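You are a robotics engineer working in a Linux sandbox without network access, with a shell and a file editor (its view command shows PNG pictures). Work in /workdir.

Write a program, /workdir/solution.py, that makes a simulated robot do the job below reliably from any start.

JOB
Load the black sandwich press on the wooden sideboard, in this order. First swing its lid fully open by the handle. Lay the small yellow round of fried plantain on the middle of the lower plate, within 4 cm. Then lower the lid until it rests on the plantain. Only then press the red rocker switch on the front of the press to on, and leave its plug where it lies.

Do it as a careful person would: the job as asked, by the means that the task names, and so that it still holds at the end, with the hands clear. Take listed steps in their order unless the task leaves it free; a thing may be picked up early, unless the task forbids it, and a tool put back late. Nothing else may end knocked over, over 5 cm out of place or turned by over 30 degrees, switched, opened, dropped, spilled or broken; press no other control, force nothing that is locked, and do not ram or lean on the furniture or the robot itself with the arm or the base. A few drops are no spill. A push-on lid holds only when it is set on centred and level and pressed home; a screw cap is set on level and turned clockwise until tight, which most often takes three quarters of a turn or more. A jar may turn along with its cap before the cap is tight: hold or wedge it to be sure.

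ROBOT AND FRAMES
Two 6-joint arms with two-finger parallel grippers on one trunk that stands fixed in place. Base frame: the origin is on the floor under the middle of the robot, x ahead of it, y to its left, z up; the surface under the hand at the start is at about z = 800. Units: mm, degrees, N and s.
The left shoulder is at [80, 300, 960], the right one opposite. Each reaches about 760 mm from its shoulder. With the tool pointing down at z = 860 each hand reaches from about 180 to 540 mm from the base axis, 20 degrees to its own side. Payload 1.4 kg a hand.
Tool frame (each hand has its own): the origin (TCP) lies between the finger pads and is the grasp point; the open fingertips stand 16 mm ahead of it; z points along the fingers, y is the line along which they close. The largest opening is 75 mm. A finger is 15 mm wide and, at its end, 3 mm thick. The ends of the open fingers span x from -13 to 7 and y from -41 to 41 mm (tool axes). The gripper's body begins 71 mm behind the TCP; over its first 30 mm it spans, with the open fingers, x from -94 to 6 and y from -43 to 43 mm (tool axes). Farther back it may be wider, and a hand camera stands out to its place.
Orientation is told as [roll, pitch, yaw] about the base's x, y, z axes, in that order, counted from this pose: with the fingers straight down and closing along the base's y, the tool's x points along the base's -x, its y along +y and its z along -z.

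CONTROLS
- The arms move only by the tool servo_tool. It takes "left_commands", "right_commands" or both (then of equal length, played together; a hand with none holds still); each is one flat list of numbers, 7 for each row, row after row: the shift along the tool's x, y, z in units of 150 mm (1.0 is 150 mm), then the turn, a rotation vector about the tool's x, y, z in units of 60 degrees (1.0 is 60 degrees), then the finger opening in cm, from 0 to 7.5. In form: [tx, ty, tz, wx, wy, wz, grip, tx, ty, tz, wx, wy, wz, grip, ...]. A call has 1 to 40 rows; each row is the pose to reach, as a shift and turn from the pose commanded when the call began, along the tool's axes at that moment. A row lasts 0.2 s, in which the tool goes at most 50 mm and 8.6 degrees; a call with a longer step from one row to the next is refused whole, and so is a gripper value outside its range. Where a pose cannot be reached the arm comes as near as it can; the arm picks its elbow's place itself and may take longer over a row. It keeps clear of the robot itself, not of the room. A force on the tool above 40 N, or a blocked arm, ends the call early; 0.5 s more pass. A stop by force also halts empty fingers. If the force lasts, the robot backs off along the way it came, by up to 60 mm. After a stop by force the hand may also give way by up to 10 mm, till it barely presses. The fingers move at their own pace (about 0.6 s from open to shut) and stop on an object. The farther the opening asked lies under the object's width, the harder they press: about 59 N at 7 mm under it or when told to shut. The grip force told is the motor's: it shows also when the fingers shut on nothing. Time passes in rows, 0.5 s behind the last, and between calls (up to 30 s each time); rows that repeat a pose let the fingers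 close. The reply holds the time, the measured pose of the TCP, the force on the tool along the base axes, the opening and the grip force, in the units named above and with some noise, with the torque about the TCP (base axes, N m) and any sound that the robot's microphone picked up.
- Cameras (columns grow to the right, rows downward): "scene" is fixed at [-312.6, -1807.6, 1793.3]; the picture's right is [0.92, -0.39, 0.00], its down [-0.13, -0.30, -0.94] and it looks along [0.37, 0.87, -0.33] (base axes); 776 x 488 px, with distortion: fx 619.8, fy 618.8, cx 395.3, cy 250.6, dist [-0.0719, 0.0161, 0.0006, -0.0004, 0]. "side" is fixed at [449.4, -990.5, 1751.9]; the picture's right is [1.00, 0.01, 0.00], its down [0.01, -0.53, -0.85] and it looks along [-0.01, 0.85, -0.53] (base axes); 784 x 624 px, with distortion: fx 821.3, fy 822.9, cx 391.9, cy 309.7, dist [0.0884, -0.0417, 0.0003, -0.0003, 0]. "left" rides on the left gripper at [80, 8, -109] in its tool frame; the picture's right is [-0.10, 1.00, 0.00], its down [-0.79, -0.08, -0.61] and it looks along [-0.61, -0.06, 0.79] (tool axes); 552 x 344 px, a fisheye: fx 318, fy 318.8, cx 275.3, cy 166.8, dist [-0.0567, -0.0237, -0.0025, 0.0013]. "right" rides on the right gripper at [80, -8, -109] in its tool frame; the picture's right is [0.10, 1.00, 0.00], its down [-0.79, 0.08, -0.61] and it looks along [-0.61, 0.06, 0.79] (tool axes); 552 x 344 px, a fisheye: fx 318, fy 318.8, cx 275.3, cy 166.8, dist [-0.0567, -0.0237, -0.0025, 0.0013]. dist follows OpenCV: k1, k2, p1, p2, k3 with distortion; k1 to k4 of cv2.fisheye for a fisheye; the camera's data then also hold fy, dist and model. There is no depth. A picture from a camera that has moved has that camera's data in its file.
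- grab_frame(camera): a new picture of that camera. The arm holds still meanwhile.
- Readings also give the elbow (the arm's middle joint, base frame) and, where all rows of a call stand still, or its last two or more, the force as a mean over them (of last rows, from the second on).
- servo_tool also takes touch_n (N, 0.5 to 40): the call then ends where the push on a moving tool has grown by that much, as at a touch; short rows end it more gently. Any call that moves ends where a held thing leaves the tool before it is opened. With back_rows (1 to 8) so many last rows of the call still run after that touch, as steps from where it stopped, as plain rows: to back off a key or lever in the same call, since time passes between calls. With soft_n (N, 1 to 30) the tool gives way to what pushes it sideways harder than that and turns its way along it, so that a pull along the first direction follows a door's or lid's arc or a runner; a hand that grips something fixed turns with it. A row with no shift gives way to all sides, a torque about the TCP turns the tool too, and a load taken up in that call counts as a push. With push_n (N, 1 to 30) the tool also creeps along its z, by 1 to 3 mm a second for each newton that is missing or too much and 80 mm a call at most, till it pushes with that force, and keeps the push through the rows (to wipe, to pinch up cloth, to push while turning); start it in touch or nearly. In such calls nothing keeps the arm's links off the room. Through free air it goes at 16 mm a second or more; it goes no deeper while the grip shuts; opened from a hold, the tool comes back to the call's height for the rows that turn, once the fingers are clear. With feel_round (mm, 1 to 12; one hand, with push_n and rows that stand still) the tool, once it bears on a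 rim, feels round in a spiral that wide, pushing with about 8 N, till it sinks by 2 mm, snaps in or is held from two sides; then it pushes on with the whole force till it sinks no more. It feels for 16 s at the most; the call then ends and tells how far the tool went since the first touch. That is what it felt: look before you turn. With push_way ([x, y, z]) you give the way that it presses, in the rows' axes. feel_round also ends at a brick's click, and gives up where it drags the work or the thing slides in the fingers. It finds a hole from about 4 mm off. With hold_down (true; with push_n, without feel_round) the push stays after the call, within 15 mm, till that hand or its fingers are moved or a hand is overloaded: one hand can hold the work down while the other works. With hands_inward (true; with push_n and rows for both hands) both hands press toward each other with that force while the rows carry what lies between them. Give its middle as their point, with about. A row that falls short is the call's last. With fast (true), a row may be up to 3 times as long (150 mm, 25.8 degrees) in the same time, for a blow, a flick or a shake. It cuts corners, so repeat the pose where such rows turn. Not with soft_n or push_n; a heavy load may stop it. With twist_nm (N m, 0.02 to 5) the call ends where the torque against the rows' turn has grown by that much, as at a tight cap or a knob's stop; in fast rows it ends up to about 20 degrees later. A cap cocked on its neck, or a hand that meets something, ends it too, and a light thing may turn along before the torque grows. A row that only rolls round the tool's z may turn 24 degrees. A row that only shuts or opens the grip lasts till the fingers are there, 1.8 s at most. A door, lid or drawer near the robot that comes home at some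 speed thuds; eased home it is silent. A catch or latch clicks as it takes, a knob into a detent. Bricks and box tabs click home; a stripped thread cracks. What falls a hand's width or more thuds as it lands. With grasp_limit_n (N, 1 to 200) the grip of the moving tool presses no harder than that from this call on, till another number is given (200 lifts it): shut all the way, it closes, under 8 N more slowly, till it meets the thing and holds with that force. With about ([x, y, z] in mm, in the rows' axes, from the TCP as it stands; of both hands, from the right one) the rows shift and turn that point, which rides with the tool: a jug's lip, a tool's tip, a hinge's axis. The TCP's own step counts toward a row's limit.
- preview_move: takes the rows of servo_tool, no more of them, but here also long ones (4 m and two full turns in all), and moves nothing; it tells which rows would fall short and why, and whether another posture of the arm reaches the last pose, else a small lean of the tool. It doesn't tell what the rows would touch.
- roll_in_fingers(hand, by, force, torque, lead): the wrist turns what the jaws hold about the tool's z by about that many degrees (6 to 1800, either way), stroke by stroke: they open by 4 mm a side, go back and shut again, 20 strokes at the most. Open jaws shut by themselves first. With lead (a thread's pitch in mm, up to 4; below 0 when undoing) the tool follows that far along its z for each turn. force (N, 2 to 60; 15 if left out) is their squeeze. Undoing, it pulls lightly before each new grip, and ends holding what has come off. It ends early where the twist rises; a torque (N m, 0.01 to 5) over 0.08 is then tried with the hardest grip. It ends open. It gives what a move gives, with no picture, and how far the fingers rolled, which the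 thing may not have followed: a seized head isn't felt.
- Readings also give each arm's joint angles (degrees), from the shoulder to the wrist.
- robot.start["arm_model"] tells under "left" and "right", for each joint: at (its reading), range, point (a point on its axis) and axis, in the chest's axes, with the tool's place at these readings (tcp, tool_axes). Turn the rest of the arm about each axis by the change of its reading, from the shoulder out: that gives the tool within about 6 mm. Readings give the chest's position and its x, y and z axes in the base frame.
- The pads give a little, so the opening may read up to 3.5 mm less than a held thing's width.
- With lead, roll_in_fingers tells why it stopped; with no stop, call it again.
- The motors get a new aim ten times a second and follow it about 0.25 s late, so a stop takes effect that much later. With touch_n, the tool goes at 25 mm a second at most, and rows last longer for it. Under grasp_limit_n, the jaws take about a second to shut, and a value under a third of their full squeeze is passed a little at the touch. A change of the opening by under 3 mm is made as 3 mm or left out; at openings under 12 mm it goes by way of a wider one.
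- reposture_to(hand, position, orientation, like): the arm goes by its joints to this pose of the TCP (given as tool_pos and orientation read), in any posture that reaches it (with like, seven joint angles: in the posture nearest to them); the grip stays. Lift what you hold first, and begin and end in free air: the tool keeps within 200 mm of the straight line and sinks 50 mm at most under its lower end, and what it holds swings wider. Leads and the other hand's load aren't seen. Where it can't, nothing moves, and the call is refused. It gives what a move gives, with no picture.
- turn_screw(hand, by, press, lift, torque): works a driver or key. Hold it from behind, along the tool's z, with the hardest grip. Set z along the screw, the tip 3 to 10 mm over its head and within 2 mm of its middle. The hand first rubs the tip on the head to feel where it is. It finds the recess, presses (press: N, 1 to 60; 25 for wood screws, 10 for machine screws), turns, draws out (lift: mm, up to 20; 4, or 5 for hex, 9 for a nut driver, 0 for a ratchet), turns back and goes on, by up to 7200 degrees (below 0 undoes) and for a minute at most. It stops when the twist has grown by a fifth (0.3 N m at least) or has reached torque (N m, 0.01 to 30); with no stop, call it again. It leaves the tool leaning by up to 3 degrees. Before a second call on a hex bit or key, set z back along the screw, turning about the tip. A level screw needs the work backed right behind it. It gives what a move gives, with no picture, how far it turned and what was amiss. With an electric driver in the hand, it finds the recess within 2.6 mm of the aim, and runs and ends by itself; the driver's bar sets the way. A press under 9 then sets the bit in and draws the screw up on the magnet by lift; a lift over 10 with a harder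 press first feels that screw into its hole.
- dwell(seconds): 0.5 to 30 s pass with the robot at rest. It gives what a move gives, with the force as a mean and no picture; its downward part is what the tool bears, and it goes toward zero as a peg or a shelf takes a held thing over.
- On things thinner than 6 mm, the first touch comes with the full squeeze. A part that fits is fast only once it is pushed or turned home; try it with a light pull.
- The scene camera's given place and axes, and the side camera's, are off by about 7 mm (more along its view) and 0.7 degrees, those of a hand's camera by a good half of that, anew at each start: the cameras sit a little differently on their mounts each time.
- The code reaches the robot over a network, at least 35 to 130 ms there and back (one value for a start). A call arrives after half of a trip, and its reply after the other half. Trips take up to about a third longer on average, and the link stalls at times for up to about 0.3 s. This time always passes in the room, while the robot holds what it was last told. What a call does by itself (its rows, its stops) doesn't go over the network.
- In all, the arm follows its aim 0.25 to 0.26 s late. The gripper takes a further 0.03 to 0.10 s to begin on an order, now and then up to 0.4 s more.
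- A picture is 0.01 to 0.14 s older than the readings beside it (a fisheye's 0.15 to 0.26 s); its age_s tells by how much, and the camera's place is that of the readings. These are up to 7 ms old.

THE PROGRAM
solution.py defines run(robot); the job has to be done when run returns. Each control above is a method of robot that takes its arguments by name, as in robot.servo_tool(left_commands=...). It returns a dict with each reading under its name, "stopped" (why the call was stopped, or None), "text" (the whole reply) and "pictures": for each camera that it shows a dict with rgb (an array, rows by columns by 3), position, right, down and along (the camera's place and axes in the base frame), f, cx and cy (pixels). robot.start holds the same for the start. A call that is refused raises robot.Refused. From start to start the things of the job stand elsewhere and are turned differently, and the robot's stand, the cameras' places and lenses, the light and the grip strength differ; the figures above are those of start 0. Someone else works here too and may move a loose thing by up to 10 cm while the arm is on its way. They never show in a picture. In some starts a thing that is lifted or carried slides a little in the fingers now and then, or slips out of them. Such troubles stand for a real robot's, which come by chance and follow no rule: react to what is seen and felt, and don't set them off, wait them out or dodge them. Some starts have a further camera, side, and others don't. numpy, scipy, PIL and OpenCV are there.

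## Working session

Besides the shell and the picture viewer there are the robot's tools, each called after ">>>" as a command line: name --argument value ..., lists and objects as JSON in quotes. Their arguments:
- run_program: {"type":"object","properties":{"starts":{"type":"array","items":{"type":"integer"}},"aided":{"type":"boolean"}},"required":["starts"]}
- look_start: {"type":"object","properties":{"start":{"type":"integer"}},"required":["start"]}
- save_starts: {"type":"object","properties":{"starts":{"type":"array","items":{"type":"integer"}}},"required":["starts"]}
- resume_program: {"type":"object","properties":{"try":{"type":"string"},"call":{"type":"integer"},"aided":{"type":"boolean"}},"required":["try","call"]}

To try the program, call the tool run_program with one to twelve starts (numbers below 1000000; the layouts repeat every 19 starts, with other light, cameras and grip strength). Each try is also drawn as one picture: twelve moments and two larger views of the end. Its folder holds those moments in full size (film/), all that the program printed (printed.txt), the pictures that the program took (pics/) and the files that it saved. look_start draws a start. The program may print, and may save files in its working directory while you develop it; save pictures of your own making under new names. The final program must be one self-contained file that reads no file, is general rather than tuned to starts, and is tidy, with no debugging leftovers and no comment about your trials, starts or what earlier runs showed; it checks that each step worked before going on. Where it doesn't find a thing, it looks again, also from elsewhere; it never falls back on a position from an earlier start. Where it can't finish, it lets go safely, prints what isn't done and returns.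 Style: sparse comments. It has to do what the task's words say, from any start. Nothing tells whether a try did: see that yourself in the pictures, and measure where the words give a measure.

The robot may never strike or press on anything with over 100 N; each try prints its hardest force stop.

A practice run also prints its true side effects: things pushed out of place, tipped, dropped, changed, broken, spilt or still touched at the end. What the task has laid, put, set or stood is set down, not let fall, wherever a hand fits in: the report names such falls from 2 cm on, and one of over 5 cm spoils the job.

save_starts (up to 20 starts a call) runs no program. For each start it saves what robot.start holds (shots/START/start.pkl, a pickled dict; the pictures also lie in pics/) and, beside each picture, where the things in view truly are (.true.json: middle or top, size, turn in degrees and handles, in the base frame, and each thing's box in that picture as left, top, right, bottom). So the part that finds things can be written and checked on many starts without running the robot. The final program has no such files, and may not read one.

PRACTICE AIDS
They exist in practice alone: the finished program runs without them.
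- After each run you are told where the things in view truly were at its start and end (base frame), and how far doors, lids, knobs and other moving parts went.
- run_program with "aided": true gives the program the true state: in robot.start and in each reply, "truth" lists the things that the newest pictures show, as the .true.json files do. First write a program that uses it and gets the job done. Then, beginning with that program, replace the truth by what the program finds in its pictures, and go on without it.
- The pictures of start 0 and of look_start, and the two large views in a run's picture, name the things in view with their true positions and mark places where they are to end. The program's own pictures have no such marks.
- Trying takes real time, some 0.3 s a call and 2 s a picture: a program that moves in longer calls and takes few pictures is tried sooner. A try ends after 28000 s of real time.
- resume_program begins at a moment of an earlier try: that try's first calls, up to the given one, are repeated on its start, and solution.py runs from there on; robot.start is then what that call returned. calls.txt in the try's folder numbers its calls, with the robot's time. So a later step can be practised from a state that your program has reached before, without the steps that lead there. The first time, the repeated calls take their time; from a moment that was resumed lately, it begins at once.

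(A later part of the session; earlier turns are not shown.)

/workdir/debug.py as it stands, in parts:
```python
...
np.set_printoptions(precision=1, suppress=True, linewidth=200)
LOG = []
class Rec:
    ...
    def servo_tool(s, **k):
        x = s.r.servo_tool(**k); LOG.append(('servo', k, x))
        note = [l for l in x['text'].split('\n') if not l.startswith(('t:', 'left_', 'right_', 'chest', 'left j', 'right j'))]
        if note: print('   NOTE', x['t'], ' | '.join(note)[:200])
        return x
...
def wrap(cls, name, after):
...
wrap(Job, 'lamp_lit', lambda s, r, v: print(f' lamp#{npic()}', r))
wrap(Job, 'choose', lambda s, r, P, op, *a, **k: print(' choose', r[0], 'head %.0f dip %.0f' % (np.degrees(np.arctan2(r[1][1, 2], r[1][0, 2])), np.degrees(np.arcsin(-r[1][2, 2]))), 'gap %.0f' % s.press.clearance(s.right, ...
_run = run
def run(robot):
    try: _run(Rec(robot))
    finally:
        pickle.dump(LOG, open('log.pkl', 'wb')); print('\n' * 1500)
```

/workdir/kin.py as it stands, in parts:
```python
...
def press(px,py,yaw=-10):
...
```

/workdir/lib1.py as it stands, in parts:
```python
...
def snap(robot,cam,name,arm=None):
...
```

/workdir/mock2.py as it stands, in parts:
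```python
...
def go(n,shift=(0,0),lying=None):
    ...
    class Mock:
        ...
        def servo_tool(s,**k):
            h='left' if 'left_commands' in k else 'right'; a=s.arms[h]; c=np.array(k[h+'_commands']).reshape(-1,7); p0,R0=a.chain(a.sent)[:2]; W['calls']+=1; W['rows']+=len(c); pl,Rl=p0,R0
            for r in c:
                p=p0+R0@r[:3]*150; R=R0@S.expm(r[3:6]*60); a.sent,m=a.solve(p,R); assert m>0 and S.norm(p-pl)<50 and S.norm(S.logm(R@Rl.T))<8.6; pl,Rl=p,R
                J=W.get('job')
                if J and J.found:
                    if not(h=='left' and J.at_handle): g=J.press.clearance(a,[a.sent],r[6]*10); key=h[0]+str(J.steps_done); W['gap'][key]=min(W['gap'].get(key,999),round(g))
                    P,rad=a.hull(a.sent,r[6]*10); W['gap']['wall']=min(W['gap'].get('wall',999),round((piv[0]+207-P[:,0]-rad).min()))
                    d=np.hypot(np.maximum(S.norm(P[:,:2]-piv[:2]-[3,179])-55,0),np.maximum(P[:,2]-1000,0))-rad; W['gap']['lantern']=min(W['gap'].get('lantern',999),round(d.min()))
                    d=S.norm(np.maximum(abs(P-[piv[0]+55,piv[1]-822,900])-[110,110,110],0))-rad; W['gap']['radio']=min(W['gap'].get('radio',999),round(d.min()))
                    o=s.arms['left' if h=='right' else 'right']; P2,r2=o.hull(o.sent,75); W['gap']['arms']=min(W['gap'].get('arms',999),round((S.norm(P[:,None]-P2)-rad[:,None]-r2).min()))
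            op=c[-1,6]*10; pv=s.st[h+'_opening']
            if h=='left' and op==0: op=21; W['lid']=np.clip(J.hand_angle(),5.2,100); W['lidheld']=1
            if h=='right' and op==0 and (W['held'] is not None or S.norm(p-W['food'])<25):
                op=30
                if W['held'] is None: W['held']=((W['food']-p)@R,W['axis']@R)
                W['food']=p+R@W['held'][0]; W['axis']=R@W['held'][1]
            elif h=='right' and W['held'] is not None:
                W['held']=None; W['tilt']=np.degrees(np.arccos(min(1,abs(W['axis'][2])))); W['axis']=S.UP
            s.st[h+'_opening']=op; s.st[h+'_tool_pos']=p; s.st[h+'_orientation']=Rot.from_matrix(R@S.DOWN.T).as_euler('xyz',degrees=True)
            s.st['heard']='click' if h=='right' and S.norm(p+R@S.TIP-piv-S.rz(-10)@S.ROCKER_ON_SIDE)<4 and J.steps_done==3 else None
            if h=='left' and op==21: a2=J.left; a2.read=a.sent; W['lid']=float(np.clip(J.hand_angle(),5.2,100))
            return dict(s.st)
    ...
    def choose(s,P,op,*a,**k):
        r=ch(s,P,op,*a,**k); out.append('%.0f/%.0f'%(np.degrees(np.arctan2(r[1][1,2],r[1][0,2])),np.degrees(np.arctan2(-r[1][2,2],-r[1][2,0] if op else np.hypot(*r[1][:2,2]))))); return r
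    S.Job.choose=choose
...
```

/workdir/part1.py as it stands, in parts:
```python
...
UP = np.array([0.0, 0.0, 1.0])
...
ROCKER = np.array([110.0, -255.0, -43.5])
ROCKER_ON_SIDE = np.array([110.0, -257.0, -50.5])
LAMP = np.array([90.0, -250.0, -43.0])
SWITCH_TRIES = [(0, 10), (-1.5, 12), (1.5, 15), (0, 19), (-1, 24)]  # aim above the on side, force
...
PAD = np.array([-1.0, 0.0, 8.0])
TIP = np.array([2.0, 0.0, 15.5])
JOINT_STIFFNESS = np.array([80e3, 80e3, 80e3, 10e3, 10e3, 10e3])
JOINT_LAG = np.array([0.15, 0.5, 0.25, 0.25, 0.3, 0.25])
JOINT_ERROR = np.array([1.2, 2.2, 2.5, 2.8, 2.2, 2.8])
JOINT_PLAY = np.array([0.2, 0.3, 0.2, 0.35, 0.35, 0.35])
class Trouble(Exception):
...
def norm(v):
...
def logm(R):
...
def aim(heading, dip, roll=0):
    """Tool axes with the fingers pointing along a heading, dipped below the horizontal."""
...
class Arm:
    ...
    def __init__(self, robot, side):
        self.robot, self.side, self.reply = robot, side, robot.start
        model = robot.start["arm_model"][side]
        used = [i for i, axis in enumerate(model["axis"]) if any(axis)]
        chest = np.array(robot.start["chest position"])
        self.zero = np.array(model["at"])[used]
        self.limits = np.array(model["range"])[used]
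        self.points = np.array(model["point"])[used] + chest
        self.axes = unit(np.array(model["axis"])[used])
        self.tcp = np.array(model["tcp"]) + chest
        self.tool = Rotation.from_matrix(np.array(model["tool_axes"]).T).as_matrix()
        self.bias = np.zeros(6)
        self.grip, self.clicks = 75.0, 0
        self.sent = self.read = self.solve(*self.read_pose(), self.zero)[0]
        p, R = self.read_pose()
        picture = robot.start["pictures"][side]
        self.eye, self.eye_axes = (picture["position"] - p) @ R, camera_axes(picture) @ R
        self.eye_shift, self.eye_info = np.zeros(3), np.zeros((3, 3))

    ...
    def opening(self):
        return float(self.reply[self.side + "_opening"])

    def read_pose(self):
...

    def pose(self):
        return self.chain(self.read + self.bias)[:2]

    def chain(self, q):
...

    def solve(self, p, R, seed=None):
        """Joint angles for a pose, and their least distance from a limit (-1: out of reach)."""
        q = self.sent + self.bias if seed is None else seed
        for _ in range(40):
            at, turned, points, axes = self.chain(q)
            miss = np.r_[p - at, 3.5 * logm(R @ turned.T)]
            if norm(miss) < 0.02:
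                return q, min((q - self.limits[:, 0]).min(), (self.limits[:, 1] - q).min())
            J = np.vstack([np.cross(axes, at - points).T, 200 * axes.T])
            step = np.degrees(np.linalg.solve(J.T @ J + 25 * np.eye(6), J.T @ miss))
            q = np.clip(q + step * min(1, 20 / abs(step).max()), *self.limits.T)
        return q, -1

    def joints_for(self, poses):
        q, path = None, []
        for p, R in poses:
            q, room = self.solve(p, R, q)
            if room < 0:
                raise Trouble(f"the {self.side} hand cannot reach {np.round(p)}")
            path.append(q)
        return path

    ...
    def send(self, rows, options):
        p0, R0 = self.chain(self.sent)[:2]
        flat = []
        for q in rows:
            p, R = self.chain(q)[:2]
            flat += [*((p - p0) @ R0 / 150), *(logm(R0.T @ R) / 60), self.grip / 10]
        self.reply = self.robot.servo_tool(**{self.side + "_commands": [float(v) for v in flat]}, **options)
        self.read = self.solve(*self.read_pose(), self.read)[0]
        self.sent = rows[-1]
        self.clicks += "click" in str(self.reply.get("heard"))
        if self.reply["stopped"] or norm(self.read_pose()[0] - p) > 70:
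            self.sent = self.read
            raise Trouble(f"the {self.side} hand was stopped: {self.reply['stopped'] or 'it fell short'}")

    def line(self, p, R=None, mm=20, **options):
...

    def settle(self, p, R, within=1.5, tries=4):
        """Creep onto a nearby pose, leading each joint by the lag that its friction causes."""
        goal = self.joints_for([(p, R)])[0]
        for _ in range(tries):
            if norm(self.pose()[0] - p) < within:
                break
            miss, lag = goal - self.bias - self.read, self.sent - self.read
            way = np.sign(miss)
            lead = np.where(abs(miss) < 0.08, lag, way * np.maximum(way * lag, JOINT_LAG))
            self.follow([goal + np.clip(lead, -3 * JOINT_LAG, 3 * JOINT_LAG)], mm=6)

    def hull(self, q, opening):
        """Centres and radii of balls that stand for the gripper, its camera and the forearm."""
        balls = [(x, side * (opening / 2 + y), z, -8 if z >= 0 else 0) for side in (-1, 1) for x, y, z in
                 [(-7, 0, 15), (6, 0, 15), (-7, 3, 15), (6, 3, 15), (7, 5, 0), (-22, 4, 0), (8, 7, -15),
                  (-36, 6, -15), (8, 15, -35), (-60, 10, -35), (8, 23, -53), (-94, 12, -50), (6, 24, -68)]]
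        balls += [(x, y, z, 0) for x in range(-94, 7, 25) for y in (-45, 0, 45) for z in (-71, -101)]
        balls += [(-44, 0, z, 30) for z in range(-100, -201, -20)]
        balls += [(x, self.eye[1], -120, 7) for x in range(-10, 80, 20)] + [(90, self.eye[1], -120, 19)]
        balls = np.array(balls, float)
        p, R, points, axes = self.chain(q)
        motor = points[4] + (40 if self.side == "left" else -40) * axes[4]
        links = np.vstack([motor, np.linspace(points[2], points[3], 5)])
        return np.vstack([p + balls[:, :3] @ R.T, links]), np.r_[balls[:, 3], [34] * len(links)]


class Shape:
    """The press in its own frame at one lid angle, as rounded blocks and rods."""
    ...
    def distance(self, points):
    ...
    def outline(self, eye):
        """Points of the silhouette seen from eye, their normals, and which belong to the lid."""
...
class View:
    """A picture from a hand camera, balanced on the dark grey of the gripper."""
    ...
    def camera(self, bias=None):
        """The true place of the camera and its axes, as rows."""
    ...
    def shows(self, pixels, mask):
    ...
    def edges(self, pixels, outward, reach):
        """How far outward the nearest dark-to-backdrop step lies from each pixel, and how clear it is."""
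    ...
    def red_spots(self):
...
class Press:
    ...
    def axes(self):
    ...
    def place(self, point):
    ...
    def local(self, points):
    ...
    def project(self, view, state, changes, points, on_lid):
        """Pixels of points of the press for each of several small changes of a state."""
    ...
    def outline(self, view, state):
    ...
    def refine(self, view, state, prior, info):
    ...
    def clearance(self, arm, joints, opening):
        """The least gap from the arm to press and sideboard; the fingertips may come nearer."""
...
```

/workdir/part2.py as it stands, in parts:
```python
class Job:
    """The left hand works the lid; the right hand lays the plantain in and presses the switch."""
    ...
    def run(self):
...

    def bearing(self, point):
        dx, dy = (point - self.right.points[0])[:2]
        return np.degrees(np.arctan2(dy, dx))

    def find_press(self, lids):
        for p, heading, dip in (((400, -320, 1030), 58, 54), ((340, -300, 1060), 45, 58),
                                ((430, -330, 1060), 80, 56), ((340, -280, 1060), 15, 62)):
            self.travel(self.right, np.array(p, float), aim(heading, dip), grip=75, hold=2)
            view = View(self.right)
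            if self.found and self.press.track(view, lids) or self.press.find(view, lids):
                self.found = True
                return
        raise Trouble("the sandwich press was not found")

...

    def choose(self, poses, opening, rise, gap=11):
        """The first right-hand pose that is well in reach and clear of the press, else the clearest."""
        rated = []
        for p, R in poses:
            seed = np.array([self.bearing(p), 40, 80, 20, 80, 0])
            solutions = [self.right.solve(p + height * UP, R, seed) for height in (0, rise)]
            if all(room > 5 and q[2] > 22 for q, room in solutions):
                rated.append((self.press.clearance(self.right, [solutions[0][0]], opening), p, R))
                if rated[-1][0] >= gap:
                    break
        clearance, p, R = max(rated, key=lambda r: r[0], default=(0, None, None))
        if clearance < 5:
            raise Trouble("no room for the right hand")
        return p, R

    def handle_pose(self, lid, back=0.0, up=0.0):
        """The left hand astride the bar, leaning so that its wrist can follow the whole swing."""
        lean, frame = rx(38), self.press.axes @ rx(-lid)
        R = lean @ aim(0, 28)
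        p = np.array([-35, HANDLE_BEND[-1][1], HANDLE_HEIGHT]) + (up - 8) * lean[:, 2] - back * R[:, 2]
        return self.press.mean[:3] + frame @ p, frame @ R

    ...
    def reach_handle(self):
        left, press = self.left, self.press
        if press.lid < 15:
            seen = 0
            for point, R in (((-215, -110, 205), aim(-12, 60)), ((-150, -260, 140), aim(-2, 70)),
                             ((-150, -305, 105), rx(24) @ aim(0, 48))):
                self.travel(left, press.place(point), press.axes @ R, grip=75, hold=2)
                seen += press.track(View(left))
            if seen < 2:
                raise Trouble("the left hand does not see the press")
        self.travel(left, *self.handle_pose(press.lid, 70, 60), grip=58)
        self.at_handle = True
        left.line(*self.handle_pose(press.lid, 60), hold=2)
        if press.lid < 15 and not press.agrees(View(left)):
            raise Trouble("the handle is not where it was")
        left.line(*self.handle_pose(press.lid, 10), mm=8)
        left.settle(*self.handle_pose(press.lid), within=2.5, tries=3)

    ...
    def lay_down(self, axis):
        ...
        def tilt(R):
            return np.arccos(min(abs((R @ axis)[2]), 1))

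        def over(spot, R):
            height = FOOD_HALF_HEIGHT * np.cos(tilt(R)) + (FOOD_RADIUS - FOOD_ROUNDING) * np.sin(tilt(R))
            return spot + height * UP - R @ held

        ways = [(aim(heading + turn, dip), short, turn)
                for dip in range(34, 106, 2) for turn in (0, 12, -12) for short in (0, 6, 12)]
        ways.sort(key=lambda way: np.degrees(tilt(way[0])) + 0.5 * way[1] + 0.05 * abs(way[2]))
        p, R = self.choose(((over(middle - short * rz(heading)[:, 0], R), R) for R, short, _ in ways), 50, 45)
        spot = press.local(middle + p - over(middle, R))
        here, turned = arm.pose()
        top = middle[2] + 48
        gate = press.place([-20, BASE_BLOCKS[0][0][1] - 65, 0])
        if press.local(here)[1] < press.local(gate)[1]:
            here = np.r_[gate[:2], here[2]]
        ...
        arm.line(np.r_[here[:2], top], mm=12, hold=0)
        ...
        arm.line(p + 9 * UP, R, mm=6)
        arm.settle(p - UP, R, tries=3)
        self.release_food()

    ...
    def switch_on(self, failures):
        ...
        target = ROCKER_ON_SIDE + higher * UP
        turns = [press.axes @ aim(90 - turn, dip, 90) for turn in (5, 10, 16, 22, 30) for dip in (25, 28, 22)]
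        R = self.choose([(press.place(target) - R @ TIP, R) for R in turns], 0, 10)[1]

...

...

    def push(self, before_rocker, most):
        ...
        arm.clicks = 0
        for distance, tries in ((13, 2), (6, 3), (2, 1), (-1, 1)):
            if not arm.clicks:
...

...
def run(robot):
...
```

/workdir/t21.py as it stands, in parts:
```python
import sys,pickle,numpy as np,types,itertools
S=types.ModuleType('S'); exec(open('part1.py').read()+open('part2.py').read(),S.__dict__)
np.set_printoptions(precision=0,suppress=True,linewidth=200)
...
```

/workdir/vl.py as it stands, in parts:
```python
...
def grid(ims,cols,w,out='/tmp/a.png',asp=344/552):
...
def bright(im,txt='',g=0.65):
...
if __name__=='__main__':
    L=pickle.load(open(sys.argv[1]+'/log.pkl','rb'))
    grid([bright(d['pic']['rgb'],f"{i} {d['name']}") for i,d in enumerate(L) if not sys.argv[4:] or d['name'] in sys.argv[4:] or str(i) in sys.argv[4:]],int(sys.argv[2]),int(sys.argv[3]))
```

```bash
cd /workdir && export OMP_NUM_THREADS=1 && python3 - <<'E'
s=open('debug.py').read()
s=s.replace("_run = run","""SNAP, JOB = [], []
wrap(Job, '__init__', lambda s, r, *a: JOB.append(s))
_view = View.__init__
def snap_view(s, arm, *a, **k):
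    P = JOB[-1].press
    SNAP.append(pickle.loads(pickle.dumps(dict(side=arm.side, read=arm.read, bias=arm.bias, opening=arm.opening, shift=arm.eye_shift, info=arm.eye_info, mean=P.mean, cov=P.cov, lid=P.lid, kw=k, step=JOB[-1].steps_done))))
    _view(s, arm, *a, **k)
View.__init__ = snap_view
_run = run""")
s=s.replace("pickle.dump(LOG, open('log.pkl', 'wb'));","pickle.dump(LOG, open('log.pkl', 'wb')); pickle.dump(SNAP, open('snap.pkl', 'wb'));")
s=s.replace("if not l.startswith(('t:',","if not l.startswith(('stops so', 't:',")
open('debug.py','w').write(s)
E
cat > replay.py <<'E'
import sys,os,pickle,types,io,contextlib,shutil
for d in sys.argv[1:]:
    S=types.ModuleType('S'); exec(open('part1.py').read()+open('part2.py').read()+open('debug.py').read(),S.__dict__)
    L=pickle.load(open(d+'/log.pkl','rb'))
    class R:
        Refused=KeyError; start=L[0][2]; i=0
        def nxt(s,kind): s.i+=1; assert L[s.i][0]==kind,(s.i,kind); return L[s.i][2]
        def servo_tool(s,**k): return s.nxt('servo')
        def grab_frame(s,**k): return s.nxt('grab')
    with contextlib.redirect_stdout(io.StringIO()):
        try: S.run(R())
        except Exception as e: print(d,repr(e),file=sys.stderr)
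    shutil.move('snap.pkl',d+'/snap.pkl'); print(d,len(S.SNAP))
E
cat > off.py <<'E'
# rebuild (press, view) for a logged picture
import sys,pickle,types,numpy as np,cv2
np.set_printoptions(precision=1,suppress=True,linewidth=200)
S=types.ModuleType('S'); exec(open('part1.py').read()+open('part2.py').read(),S.__dict__)
C={}
def load(d):
    if d not in C:
        L=pickle.load(open(d+'/log.pkl','rb')); C[d]=L,[x for k,_,x in L if k=='grab'],pickle.load(open(d+'/snap.pkl','rb'))
    return C[d]
def get(d,i):
    L,G,N=load(d); n=N[i]
    class R:
        start=L[0][2]
        def grab_frame(s,**k): return G[i]
    J=S.Job(R()); a=getattr(J,n['side']); a.read=a.sent=n['read']; a.bias=n['bias']; a.eye_shift=n['shift']; a.eye_info=n['info']; a.reply={a.side+'_opening':n['opening']}
    P=J.press; P.mean,P.cov,P.lid=n['mean'].copy(),n['cov'].copy(),n['lid']; J.found=True
    return J,S.View(a,**n['kw'])
def tru(d,i,name):
    t=load(d)[1][i].get('truth') or []; t=t['things'] if isinstance(t,dict) else t
    return next((y for y in t if y['name']==name),None)
def overlay(P,v,txt='',state=None):
    from vl import bright
    st=np.r_[P.mean,np.zeros(6),P.lid] if state is None else state
    im=cv2.resize(bright(v.lens['rgb'],txt,0.55),None,fx=2,fy=2,interpolation=cv2.INTER_CUBIC)
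    pts,ol,px,out,w=P.outline(v,st); seen=v.shows(px,v.hidden); off,cl=v.edges(px,out,3)
    for q,s,o,c in zip(px,seen,off,cl):
        if s: cv2.circle(im,tuple((2*q+.5).round().astype(int)),1,(0,255,0) if abs(o)<1.7 and c>.3 else (255,0,255),-1)
    for q in P.project(v,st,np.zeros((1,23)),np.array([S.ROCKER,S.LAMP]),np.zeros(2))[0]: cv2.drawMarker(im,tuple((2*q+.5).round().astype(int)),(0,255,255),0,10)
    return im
E
python3 replay.py runs/011_start7 runs/011_start15 runs/011_start18 runs/011_start3 && cat > t22.py <<'E'
from off import *
from vl import grid
ims=[]
for d,i in [('011_start7',18),('011_start7',24),('011_start7',20),('011_start15',16),('011_start18',17),('011_start3',17)]:
    J,v=get('runs/'+d,i); P=J.press
    prior=np.r_[P.mean,np.zeros(6),P.lid]; info=np.linalg.inv(S.block_diag(P.cov,np.diag(np.r_[S.JOINT_PLAY,.3]**2)))
    f=P.refine(v,prior,prior,info); r=P.project(v,f.state,np.zeros((1,23)),S.ROCKER[None],np.zeros(1))[0,0]
    print(d,i,round(f.share,2),round(f.length),round((f.state-prior)@info@(f.state-prior),1),[s-r for s in v.red_spots()],v.arm.eye_shift)
    ims.append(overlay(P,v,f'{d} {i}',f.state)[:400,400:])
grid(ims,3,600,asp=400/704)
E
python3 t22.py
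```

```text
runs/011_start7 25
runs/011_start15 23
runs/011_start18 18
runs/011_start3 18
011_start7 18 0 0 0.0 [array([-314.8,  -45.1])] [ 1.3  1.8 -5.2]
011_start7 24 0 0 0.0 [array([-329.2,  -55.8])] [ 1.3  1.8 -5.6]
011_start7 20 0.75 75 0.6 [array([ 0.3, -0.3])] [ 1.6  1.8 -5.6]
011_start15 16 0.62 55 0.3 [array([-0. , -0.2])] [-4.8  4.   7.9]
011_start18 17 0.75 79 1.2 [array([-1. , -0.4]), array([ 10.8, -44.2])] [-1.5 -0.6 -0.7]
011_start3 17 0.85 94 1.9 [array([-0.6, -0.8]), array([  4.6, -42.2])] [ 0.8  3.8 -4.2]
```

View /tmp/a.png

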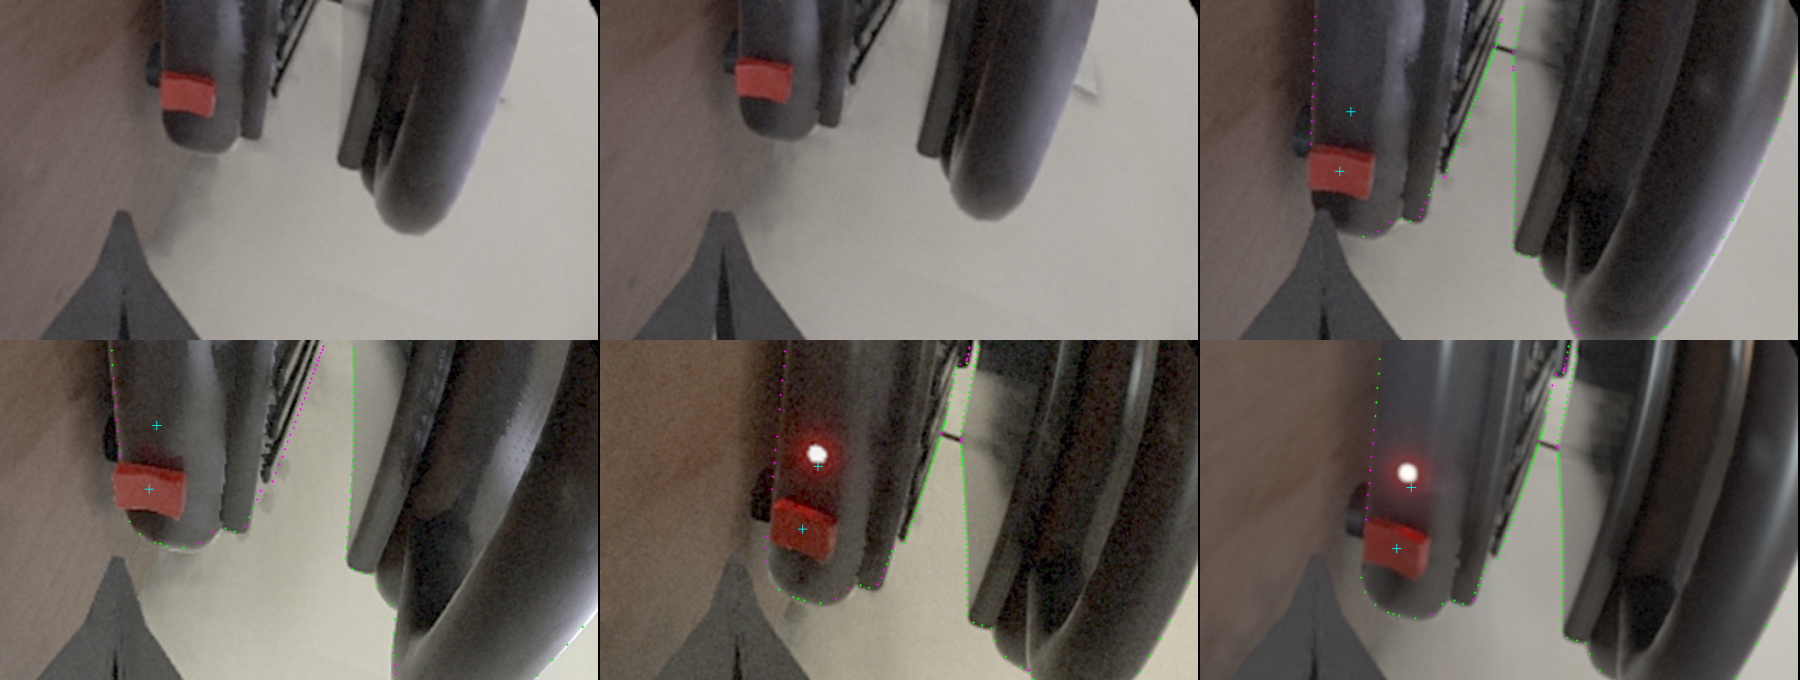

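```bash
cd /workdir && export OMP_NUM_THREADS=1 && cat > t23.py <<'E'
from off import *
for i in (17,18,19,24):
    J,v=get('runs/011_start7',i); print(i,v.arm.read,v.q,v.lens['position'],v.camera(np.zeros(6))[0])
L=load('runs/011_start7')[0]
for kind,k,x in L:
    if kind=='servo' and 148<x['t']<162: print(x['t'],np.array(x['right_joint angles']),x['right_tool_pos'],x['right_orientation'])
E
python3 t23.py
```

```text
17 [ 7.7 80.  39.   9.7 34.3 55.8] [ 7.8 80.  38.9  9.7 34.5 56. ] [ 537.2 -132.   865.5] [ 534.6 -135.4  868.9]
18 [  4.2 118.    2.   88.   36.6  53.7] [  4.3 118.    2.   88.   36.6  53.4] [ 520.8 -160.3  886. ] [ 464.3 -170.8  779.6]
19 [ 3.6 73.6 47.  11.  30.8 50.4] [ 3.8 73.5 47.3 10.6 31.  50.6] [ 530.1 -174.5  881.5] [ 527.1 -178.2  885. ]
24 [  4.4 118.    2.   88.   36.8  53.5] [  4.4 118.    2.   88.   36.8  53.3] [ 525.2 -159.1  893. ] [ 463.7 -170.5  779.5]
149.3 [-0.1 70.6  0.  47.5 18.9 28.5 45.7] [637.1, -139.8, 872.8] [69.6, -1.0, -20.1]
153.7 [  2.1  37.5   0.   53.9  70.5  55.8 -61.6] [537.2, -221.2, 995.0] [-1.4, -38.1, 69.7]
158.2 [ 0.5 61.8  0.  59.9 10.3 35.1 50.3] [637.5, -139.2, 890.7] [67.3, -2.9, -25.7]
160.4 [ 4.4 67.1  0.  59.8  2.5 37.3 55.2] [638.7, -101.3, 851.8] [67.4, -1.5, -25.5]
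```

```bash
cd /workdir && export OMP_NUM_THREADS=1 && grep -v '^$' runs/011_start15/printed.txt | cut -c1-150 | sed -n '/food#9/,/food#13/p'; python3 steps.py runs/011_start15 76 96 | sed 's/lagq.*tau.K[^]]*]//'; cat > t21.py <<'E'
import sys,pickle,numpy as np,types,itertools
S=types.ModuleType('S'); exec(open('part1.py').read()+open('part2.py').read(),S.__dict__)
np.set_printoptions(precision=0,suppress=True,linewidth=200)
class M: start=pickle.load(open('shots/0/start.pkl','rb'))
J=S.Job(M); P=J.press; a=J.right; P.lid=4.8; sh=S.Shape(4.8)
for piv in [(597,301),(497,201)]:
  P.mean[:4]=[*piv,871,-10]
  for dip in (20,22,24,26):
    res=[]
    for turn in (10,16,22,28,34,40):
        R=P.axes@S.aim(90-turn,dip,90); p=P.place(S.ROCKER_ON_SIDE)-R@S.TIP
        q,room=a.solve(p,R,np.array([25,70,50,10,60,60.]))
        pts,rad=a.hull(q,0); far=S.norm(pts-P.place(S.ROCKER_ON_SIDE))>45
        g1=(sh.distance(P.local(pts))-rad)[far].min(); g2=(pts[:,2]-800-rad)[far].min()
        res.append((turn,'el',round(q[2]),round(g1),round(g2),round(room)))
    print(piv,dip,res)
E
python3 t21.py
```

```text
 food#9 [ 538.6 -163.3  809.7] up1 pl0 wh1 0.23 true [535.0, -167.0, 811.0] 0
 food#10 [ 539.8 -162.8  809.1] up1 pl0 wh1 0.35 true [535.0, -167.0, 811.0] 0
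 settle r t69.5 miss [ 0.2  0.1 -0.8] F[ 3.6  0.6 -2. ]
 held [1.3 0.4 9.6] 29.3
 choose [564.9 172.5 877.7] head 43 dip 34 gap 13
 held [ 3.5  0.6 11. ] 29.3
 fit#12 r 0.75/104 lid 100.3 [590.3 310.7 870.5  -8.6] b[ 0.7  0.2 -0.6  0.1  0.3 -1.9] true 100.0 [597.0, 301.0]
 settle r t91.6 miss [1.7 1.3 2.2] F[5.7 5.9 0.1]
 fit#13 r 0.94/142 lid 100.3 [590.5 310.6 870.4  -8.5] b[ 0.7  0.4 -0.6  0.3 -0.  -1.4] true 100.0 [597.0, 301.0]
 food#13 [570.3 179.1 868.8] up1 pl1 wh1 0.36 true [574.0, 171.0, 869.0] 0
79.1 r 13 sent [32.6 43.1 85.6 10.6 89.9  1. ] lag [ 0.2  0.4 -0.  -0.2 -0.1  0. ]  d [ 1.2 -1.5  2.9]  
81.1 r 7 sent [32.6 38.  77.8 23.3 89.9  1. ] lag [ 0.2 -1.1 -0.6  0.3 -0.2 -0. ]  d [ -1.4  -3.4 -13.4]  
84.7 r 15 sent [42.5 68.4 31.4 24.2 89.8  1. ] lag [ 0.2  2.  -3.6  2.  -0.1 -0.4]  d [ 0.2 -3.3  2.7]  
87.6 r 5 sent [42.4 68.1 35.4 20.8 89.6  1.8] lag [ 0.1  0.9 -0.5 -0.2 -0.2  0.1]  d [ 0.8 -2.2  6.4]  
89.2 r 5 sent [42.6 69.1 37.9 18.3 89.3  2.1] lag [ 0.2  1.1  0.3  0.  -0.3  0.3]  d [ 4.3 -0.9 14.7]  
90.2 r 2 sent [42.6 69.3 37.8 18.8 89.4  2.2] lag [ 0.2  0.8  0.8  0.5 -0.4  0.1]  d [ 6.4  1.  17.1]  
91.6 r 4 sent [42.6 67.7 38.4 19.1 89.3  1.6] lag [ 0.2 -0.  -0.4  2.2 -0.4 -0.4]  d [6.4 1.1 3.4]  
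93.6 r 2 sent [42.6 67.7 38.4 19.1 89.3  1.6] lag [ 0.3 -0.2 -0.3  2.4 -0.5 -0.4]  d [8.1 0.4 3.6]  
94.8 r 2 sent [42.6 67.7 38.4 19.1 89.3  1.6] lag [ 0.3 -0.2 -0.3  2.4 -0.5 -0.4]  d [8.1 0.4 3.6]  
(597, 301) 20 [(10, 'el', 22, 21, 8, -1), (16, 'el', 38, 18, 8, 35), (22, 'el', 52, 15, 8, 41), (28, 'el', 62, 13, 8, 41), (34, 'el', 69, 11, 8, 38), (40, 'el', 74, 9, 8, 35)]
(597, 301) 22 [(10, 'el', 22, 19, 12, -1), (16, 'el', 35, 14, 11, 33), (22, 'el', 51, 12, 11, 42), (28, 'el', 60, 10, 11, 42), (34, 'el', 68, 8, 11, 39), (40, 'el', 73, 6, 11, 36)]
(597, 301) 24 [(10, 'el', 12, 16, 15, -1), (16, 'el', 31, 11, 15, 29), (22, 'el', 49, 9, 15, 42), (28, 'el', 59, 7, 15, 44), (34, 'el', 66, 5, 15, 40), (40, 'el', 72, 4, 15, 36)]
(597, 301) 26 [(10, 'el', 10, 14, 18, -1), (16, 'el', 26, 8, 18, 24), (22, 'el', 46, 6, 18, 42), (28, 'el', 57, 4, 18, 45), (34, 'el', 65, 2, 18, 41), (40, 'el', 71, 2, 18, 37)]
(497, 201) 20 [(10, 'el', 88, 20, 8, 31), (16, 'el', 95, 18, 8, 36), (22, 'el', 102, 15, 8, 42), (28, 'el', 107, 13, 8, 45), (34, 'el', 112, 11, 8, 40), (40, 'el', 116, 9, 8, 35)]
(497, 201) 22 [(10, 'el', 87, 17, 11, 32), (16, 'el', 95, 14, 11, 37), (22, 'el', 101, 12, 11, 43), (28, 'el', 107, 10, 11, 47), (34, 'el', 112, 8, 11, 43), (40, 'el', 116, 6, 11, 39)]
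(497, 201) 24 [(10, 'el', 86, 14, 15, 33), (16, 'el', 94, 11, 15, 38), (22, 'el', 100, 9, 15, 44), (28, 'el', 106, 7, 15, 49), (34, 'el', 111, 5, 15, 44), (40, 'el', 115, 4, 15, 40)]
(497, 201) 26 [(10, 'el', 84, 11, 18, 35), (16, 'el', 92, 8, 18, 39), (22, 'el', 99, 6, 18, 45), (28, 'el', 105, 4, 18, 50), (34, 'el', 110, 2, 18, 45), (40, 'el', 114, 2, 18, 41)]
```

```bash
cd /workdir && export OMP_NUM_THREADS=1 && python3 - <<'E'
s=open('part1.py').read()
a=s.index("    def solve(self"); b=s.index("    def joints_for")
s=s[:a]+'''    def solve(self, p, R, seed=None):
        """Joint angles for a pose, and their least distance from a limit (-1: out of reach)."""
        for q in (self.sent + self.bias if seed is None else seed, np.array([self.bearing(p), 35, 90, 10, 90, 0])):
            for _ in range(40):
                at, turned, points, axes = self.chain(q)
                miss = np.r_[p - at, 3.5 * logm(R @ turned.T)]
                if norm(miss) < 0.02:
                    return q, min((q - self.limits[:, 0]).min(), (self.limits[:, 1] - q).min())
                J = np.vstack([np.cross(axes, at - points).T, 200 * axes.T])
                step = np.degrees(np.linalg.solve(J.T @ J + 25 * np.eye(6), J.T @ miss))
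                q = np.clip(q + step * min(1, 15 / abs(step).max()), *self.limits.T)
        return q, -1

'''+s[b:]
s=s.replace('''    def pose(self):
        return self.chain(self.read + self.bias)[:2]
''','''    def read_joints(self):
        return self.solve(*self.read_pose(), np.array(self.reply[self.side + "_joint angles"])[self.used])[0]

    def pose(self):
        return self.chain(self.read + self.bias)[:2]

    def bearing(self, point):
        dx, dy = (point - self.points[0])[:2]
        return np.degrees(np.arctan2(dy, dx))
''')
s=s.replace("        used = [i for i, axis","        self.used = used = [i for i, axis")
s=s.replace("self.sent = self.read = self.solve(*self.read_pose(), self.zero)[0]","self.sent = self.read = self.read_joints()")
s=s.replace("""        self.read = self.solve(*self.read_pose(), self.read)[0]
        self.sent = rows[-1]
""","""        self.read, self.sent = self.read_joints(), rows[-1]
""")
a=s.index("    def settle(self"); b=s.index("    def hull(")
s=s[:a]+'''    def settle(self, p, R, within=1.5, tries=5):
        """Creep onto a nearby pose, leading the command by as much as friction holds the arm back."""
        for _ in range(tries):
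            here = self.pose()[0]
            if norm(here - p) < within:
                break
            lead = self.chain(self.sent + self.bias)[0] - here
            self.line(p + np.clip(lead, -MOST_LEAD, MOST_LEAD), R, mm=4)

'''+s[b:]
s=s.replace("JOINT_LAG = np.array([0.15, 0.5, 0.25, 0.25, 0.3, 0.25])\n","MOST_LEAD = np.array([10.0, 10.0, 14.0])\n")
s=s.replace("LAMP = np.array([90.0, -250.0, -43.0])","LAMP = np.array([86.0, -250.0, -43.0])")
s=s.replace("TIP = np.array([2.0, 0.0, 15.5])","TIP = np.array([4.0, 0.0, 15.5])")
open('part1.py','w').write(s)
s=open('part2.py').read()
a=s.index("    def bearing(self"); b=s.index("    def find_press")
s=s[:a]+s[b:]
s=s.replace("self.bearing(","self.right.bearing(")
a=s.index("    def choose(self"); b=s.index("    def handle_pose")
s=s[:a]+'''    def choose(self, poses, opening, rise, bend=48):
        """The first right-hand pose with room and a bent elbow (a stretched arm jerks), else the best."""
        best, merit = None, 0.45
        for p, R in poses:
            q, room = self.right.solve(p, R)
            if room > 5 and q[2] / bend > merit and self.right.solve(p + rise * UP, R, q)[1] > 5:
                worth = min(self.press.clearance(self.right, [q], opening) / 10, q[2] / bend)
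                if worth > merit:
                    best, merit = (p, R), worth
            if merit >= 1:
                break
        if best is None:
            raise Trouble("no room for the right hand")
        return best

'''+s[b:]
s=s.replace("for short in (0, 6, 12)]","for short in (0, 8, 16)]")
s=s.replace("for turn in (5, 10, 16, 22, 30) for dip in (25, 28, 22)]","for turn in (10, 15, 20, 25, 30) for dip in (24, 22)]")
s=s.replace("for R in turns], 0, 10)[1]","for R in turns], 0, 10, bend=56)[1]")
s=s.replace("within=2.5, tries=3)","within=2.5)")
s=s.replace("arm.settle(p - UP, R, tries=3)","arm.settle(p, R, within=2.5, tries=4)")
s=s.replace("((13, 2), (6, 3), (2, 1), (-1, 1))","((15, 4), (7, 6), (3, 1), (0, 1))")
open('part2.py','w').write(s)
s=open('debug.py').read()
s=s.replace("""'gap %.0f' % s.press.clearance(s.right, [s.right.solve(*r, np.array([s.bearing(r[0]), 40, 80, 20, 80, 0]))[0]], op)""","""'gap %.0f elbow %.0f' % (s.press.clearance(s.right, [s.right.solve(*r)[0]], op), s.right.solve(*r)[0][2])""")
open('debug.py','w').write(s)
s=open('mock2.py').read()
s=s.replace("s.st[h+'_opening']=op;","s.st[h+'_joint angles']=np.insert(a.sent,2,0); s.st[h+'_opening']=op;")
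s=s.replace("out.append('%.0f/%.0f'%(","out.append('%.0f:%.0f/%.0f'%(s.right.solve(*r)[0][2],")
open('mock2.py','w').write(s)
E
time python3 mock2.py 0 18 4 7 15 3 16 2
```

```text
0 [547. 201.] ok ['151:30/48', '70:39/48', '63:70/24'] tilt 0 off 0 53 442 {'l0': 72, 'wall': 65, 'lantern': 96, 'radio': 96, 'arms': 48, 'r0': 116, 'r1': 12, 'r2': 127, 'l2': 72, 'r3': 15, 'r4': 68}
18 [497. 201.] ok ['152:16/48', '85:42/48', '85:70/24'] tilt 0 off 0 53 439 {'l0': 72, 'wall': 65, 'lantern': 114, 'radio': 96, 'arms': 61, 'r0': 116, 'r1': 12, 'r2': 128, 'l2': 75, 'r3': 15, 'r4': 67}
4 [497. 251.] ok ['126:28/48', '71:45/48', '83:70/24'] tilt 0 off 0 53 443 {'l0': 72, 'wall': 71, 'lantern': 110, 'radio': 96, 'arms': 69, 'r0': 117, 'r1': 12, 'r2': 130, 'l2': 69, 'r3': 15, 'r4': 67}
7 [597. 251.] ok ['127:13/48', '49:39/40', '60:55/24'] tilt 8 off 0 53 451 {'l0': 71, 'wall': 95, 'lantern': 135, 'radio': 96, 'arms': 60, 'r0': 116, 'r1': 12, 'r2': 128, 'l2': 65, 'r3': 12, 'r4': 64}
15 [597. 301.] ok ['110:16/48', '48:42/34', '63:50/22'] tilt 14 off 8 53 458 {'l0': 71, 'wall': 105, 'lantern': 135, 'radio': 96, 'arms': 69, 'r0': 117, 'r1': 12, 'r2': 129, 'l2': 61, 'r3': 11, 'r4': 60}
3 [547. 301.] ok ['117:21/48', '52:45/40', '57:70/22'] tilt 8 off 0 53 452 {'l0': 71, 'wall': 71, 'lantern': 135, 'radio': 86, 'arms': 68, 'r0': 117, 'r1': 12, 'r2': 130, 'l2': 62, 'r3': 11, 'r4': 63}
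16 [547. 301.] ok ['153:29/48', '52:45/40', '57:70/22'] tilt 8 off 0 53 455 {'l0': 71, 'wall': 71, 'lantern': 135, 'radio': 86, 'arms': 68, 'r0': 117, 'r1': 12, 'r2': 130, 'l2': 62, 'r3': 11, 'r4': 63}
2 [547. 251.] ok ['158:14/48', '53:42/48', '61:70/24'] tilt 0 off 0 53 452 {'l0': 71, 'wall': 70, 'lantern': 135, 'radio': 95, 'arms': 69, 'r0': 117, 'r1': 12, 'r2': 129, 'l2': 67, 'r3': 15, 'r4': 67}
real	0m18.182s
user	0m17.697s
sys	0m0.085s
```

```bash
cd /workdir && python3 - <<'E'
s=open('debug.py').read()
s=s.replace("print(","dbg(").replace("LOG = []","LOG, DBG = [], []\ndef dbg(*a): DBG.append(' '.join(map(str, a)))\n_print = print\ndef print(*a): dbg(*a); _print(*a)")
s=s.replace("dbg('\\n' * 1500)","open('dbg.txt', 'w').write('\\n'.join(DBG) + '\\n')")
s=s.replace("def dbg(*a): DBG","def dbg(*a): DBG").replace("_print = print\ndef print(*a): dbg(*a); _print(*a)","_print = print\ndef print(*a): dbg(*a); _print(*a)")
open('debug.py','w').write(s)
E
tail -22 debug.py | cut -c1-200; cat part1.py part2.py debug.py > solution.py; python3 -c "import solution"
```

```text
    dbg(f' food#{npic()}', f'{r.centre} up{r.axis[2]:.0f} pl{r.on_plate:d} wh{r.whole:d} {r.misfit:.2f}' if r else None, f"true {t['centre']} {t['tilt']}" if t else '')
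def show_settle(s, r, p, R, **k):
    dbg(f' settle {s.side[0]} t{s.reply["t"]} miss {s.pose()[0]-p} F{np.array(s.reply[s.side+"_contact_force"])}')
def show_swing(s, r, a, b, **k):
    dbg(f' swing {a:.0f}>{b:.0f} hand {s.hand_angle():.1f} op {s.left.opening} miss {s.left.pose()[0]-s.handle_pose(b)[0]} F{np.array(s.left.reply["left_contact_force"])}')
wrap(Press, 'fit', show_fit); wrap(Press, 'food_in', show_food); wrap(Arm, 'settle', show_settle); wrap(Job, 'swing_lid', show_swing)
wrap(View, 'held_food', lambda s, r: dbg(' held', r, s.arm.opening))
wrap(Job, 'lamp_lit', lambda s, r, v: dbg(f' lamp#{npic()}', r))
wrap(Job, 'choose', lambda s, r, P, op, *a, **k: dbg(' choose', r[0], 'head %.0f dip %.0f' % (np.degrees(np.arctan2(r[1][1, 2], r[1][0, 2])), np.degrees(np.arcsin(-r[1][2, 2]))), 'gap %.0f elbow %.0f'
SNAP, JOB = [], []
wrap(Job, '__init__', lambda s, r, *a: JOB.append(s))
_view = View.__init__
def snap_view(s, arm, *a, **k):
    P = JOB[-1].press
    SNAP.append(pickle.loads(pickle.dumps(dict(side=arm.side, read=arm.read, bias=arm.bias, opening=arm.opening, shift=arm.eye_shift, info=arm.eye_info, mean=P.mean, cov=P.cov, lid=P.lid, kw=k, step=J
    _view(s, arm, *a, **k)
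View.__init__ = snap_view
_run = run
def run(robot):
    try: _run(Rec(robot))
    finally:
        pickle.dump(LOG, open('log.pkl', 'wb')); pickle.dump(SNAP, open('snap.pkl', 'wb')); open('dbg.txt', 'w').write('\n'.join(DBG) + '\n')
```

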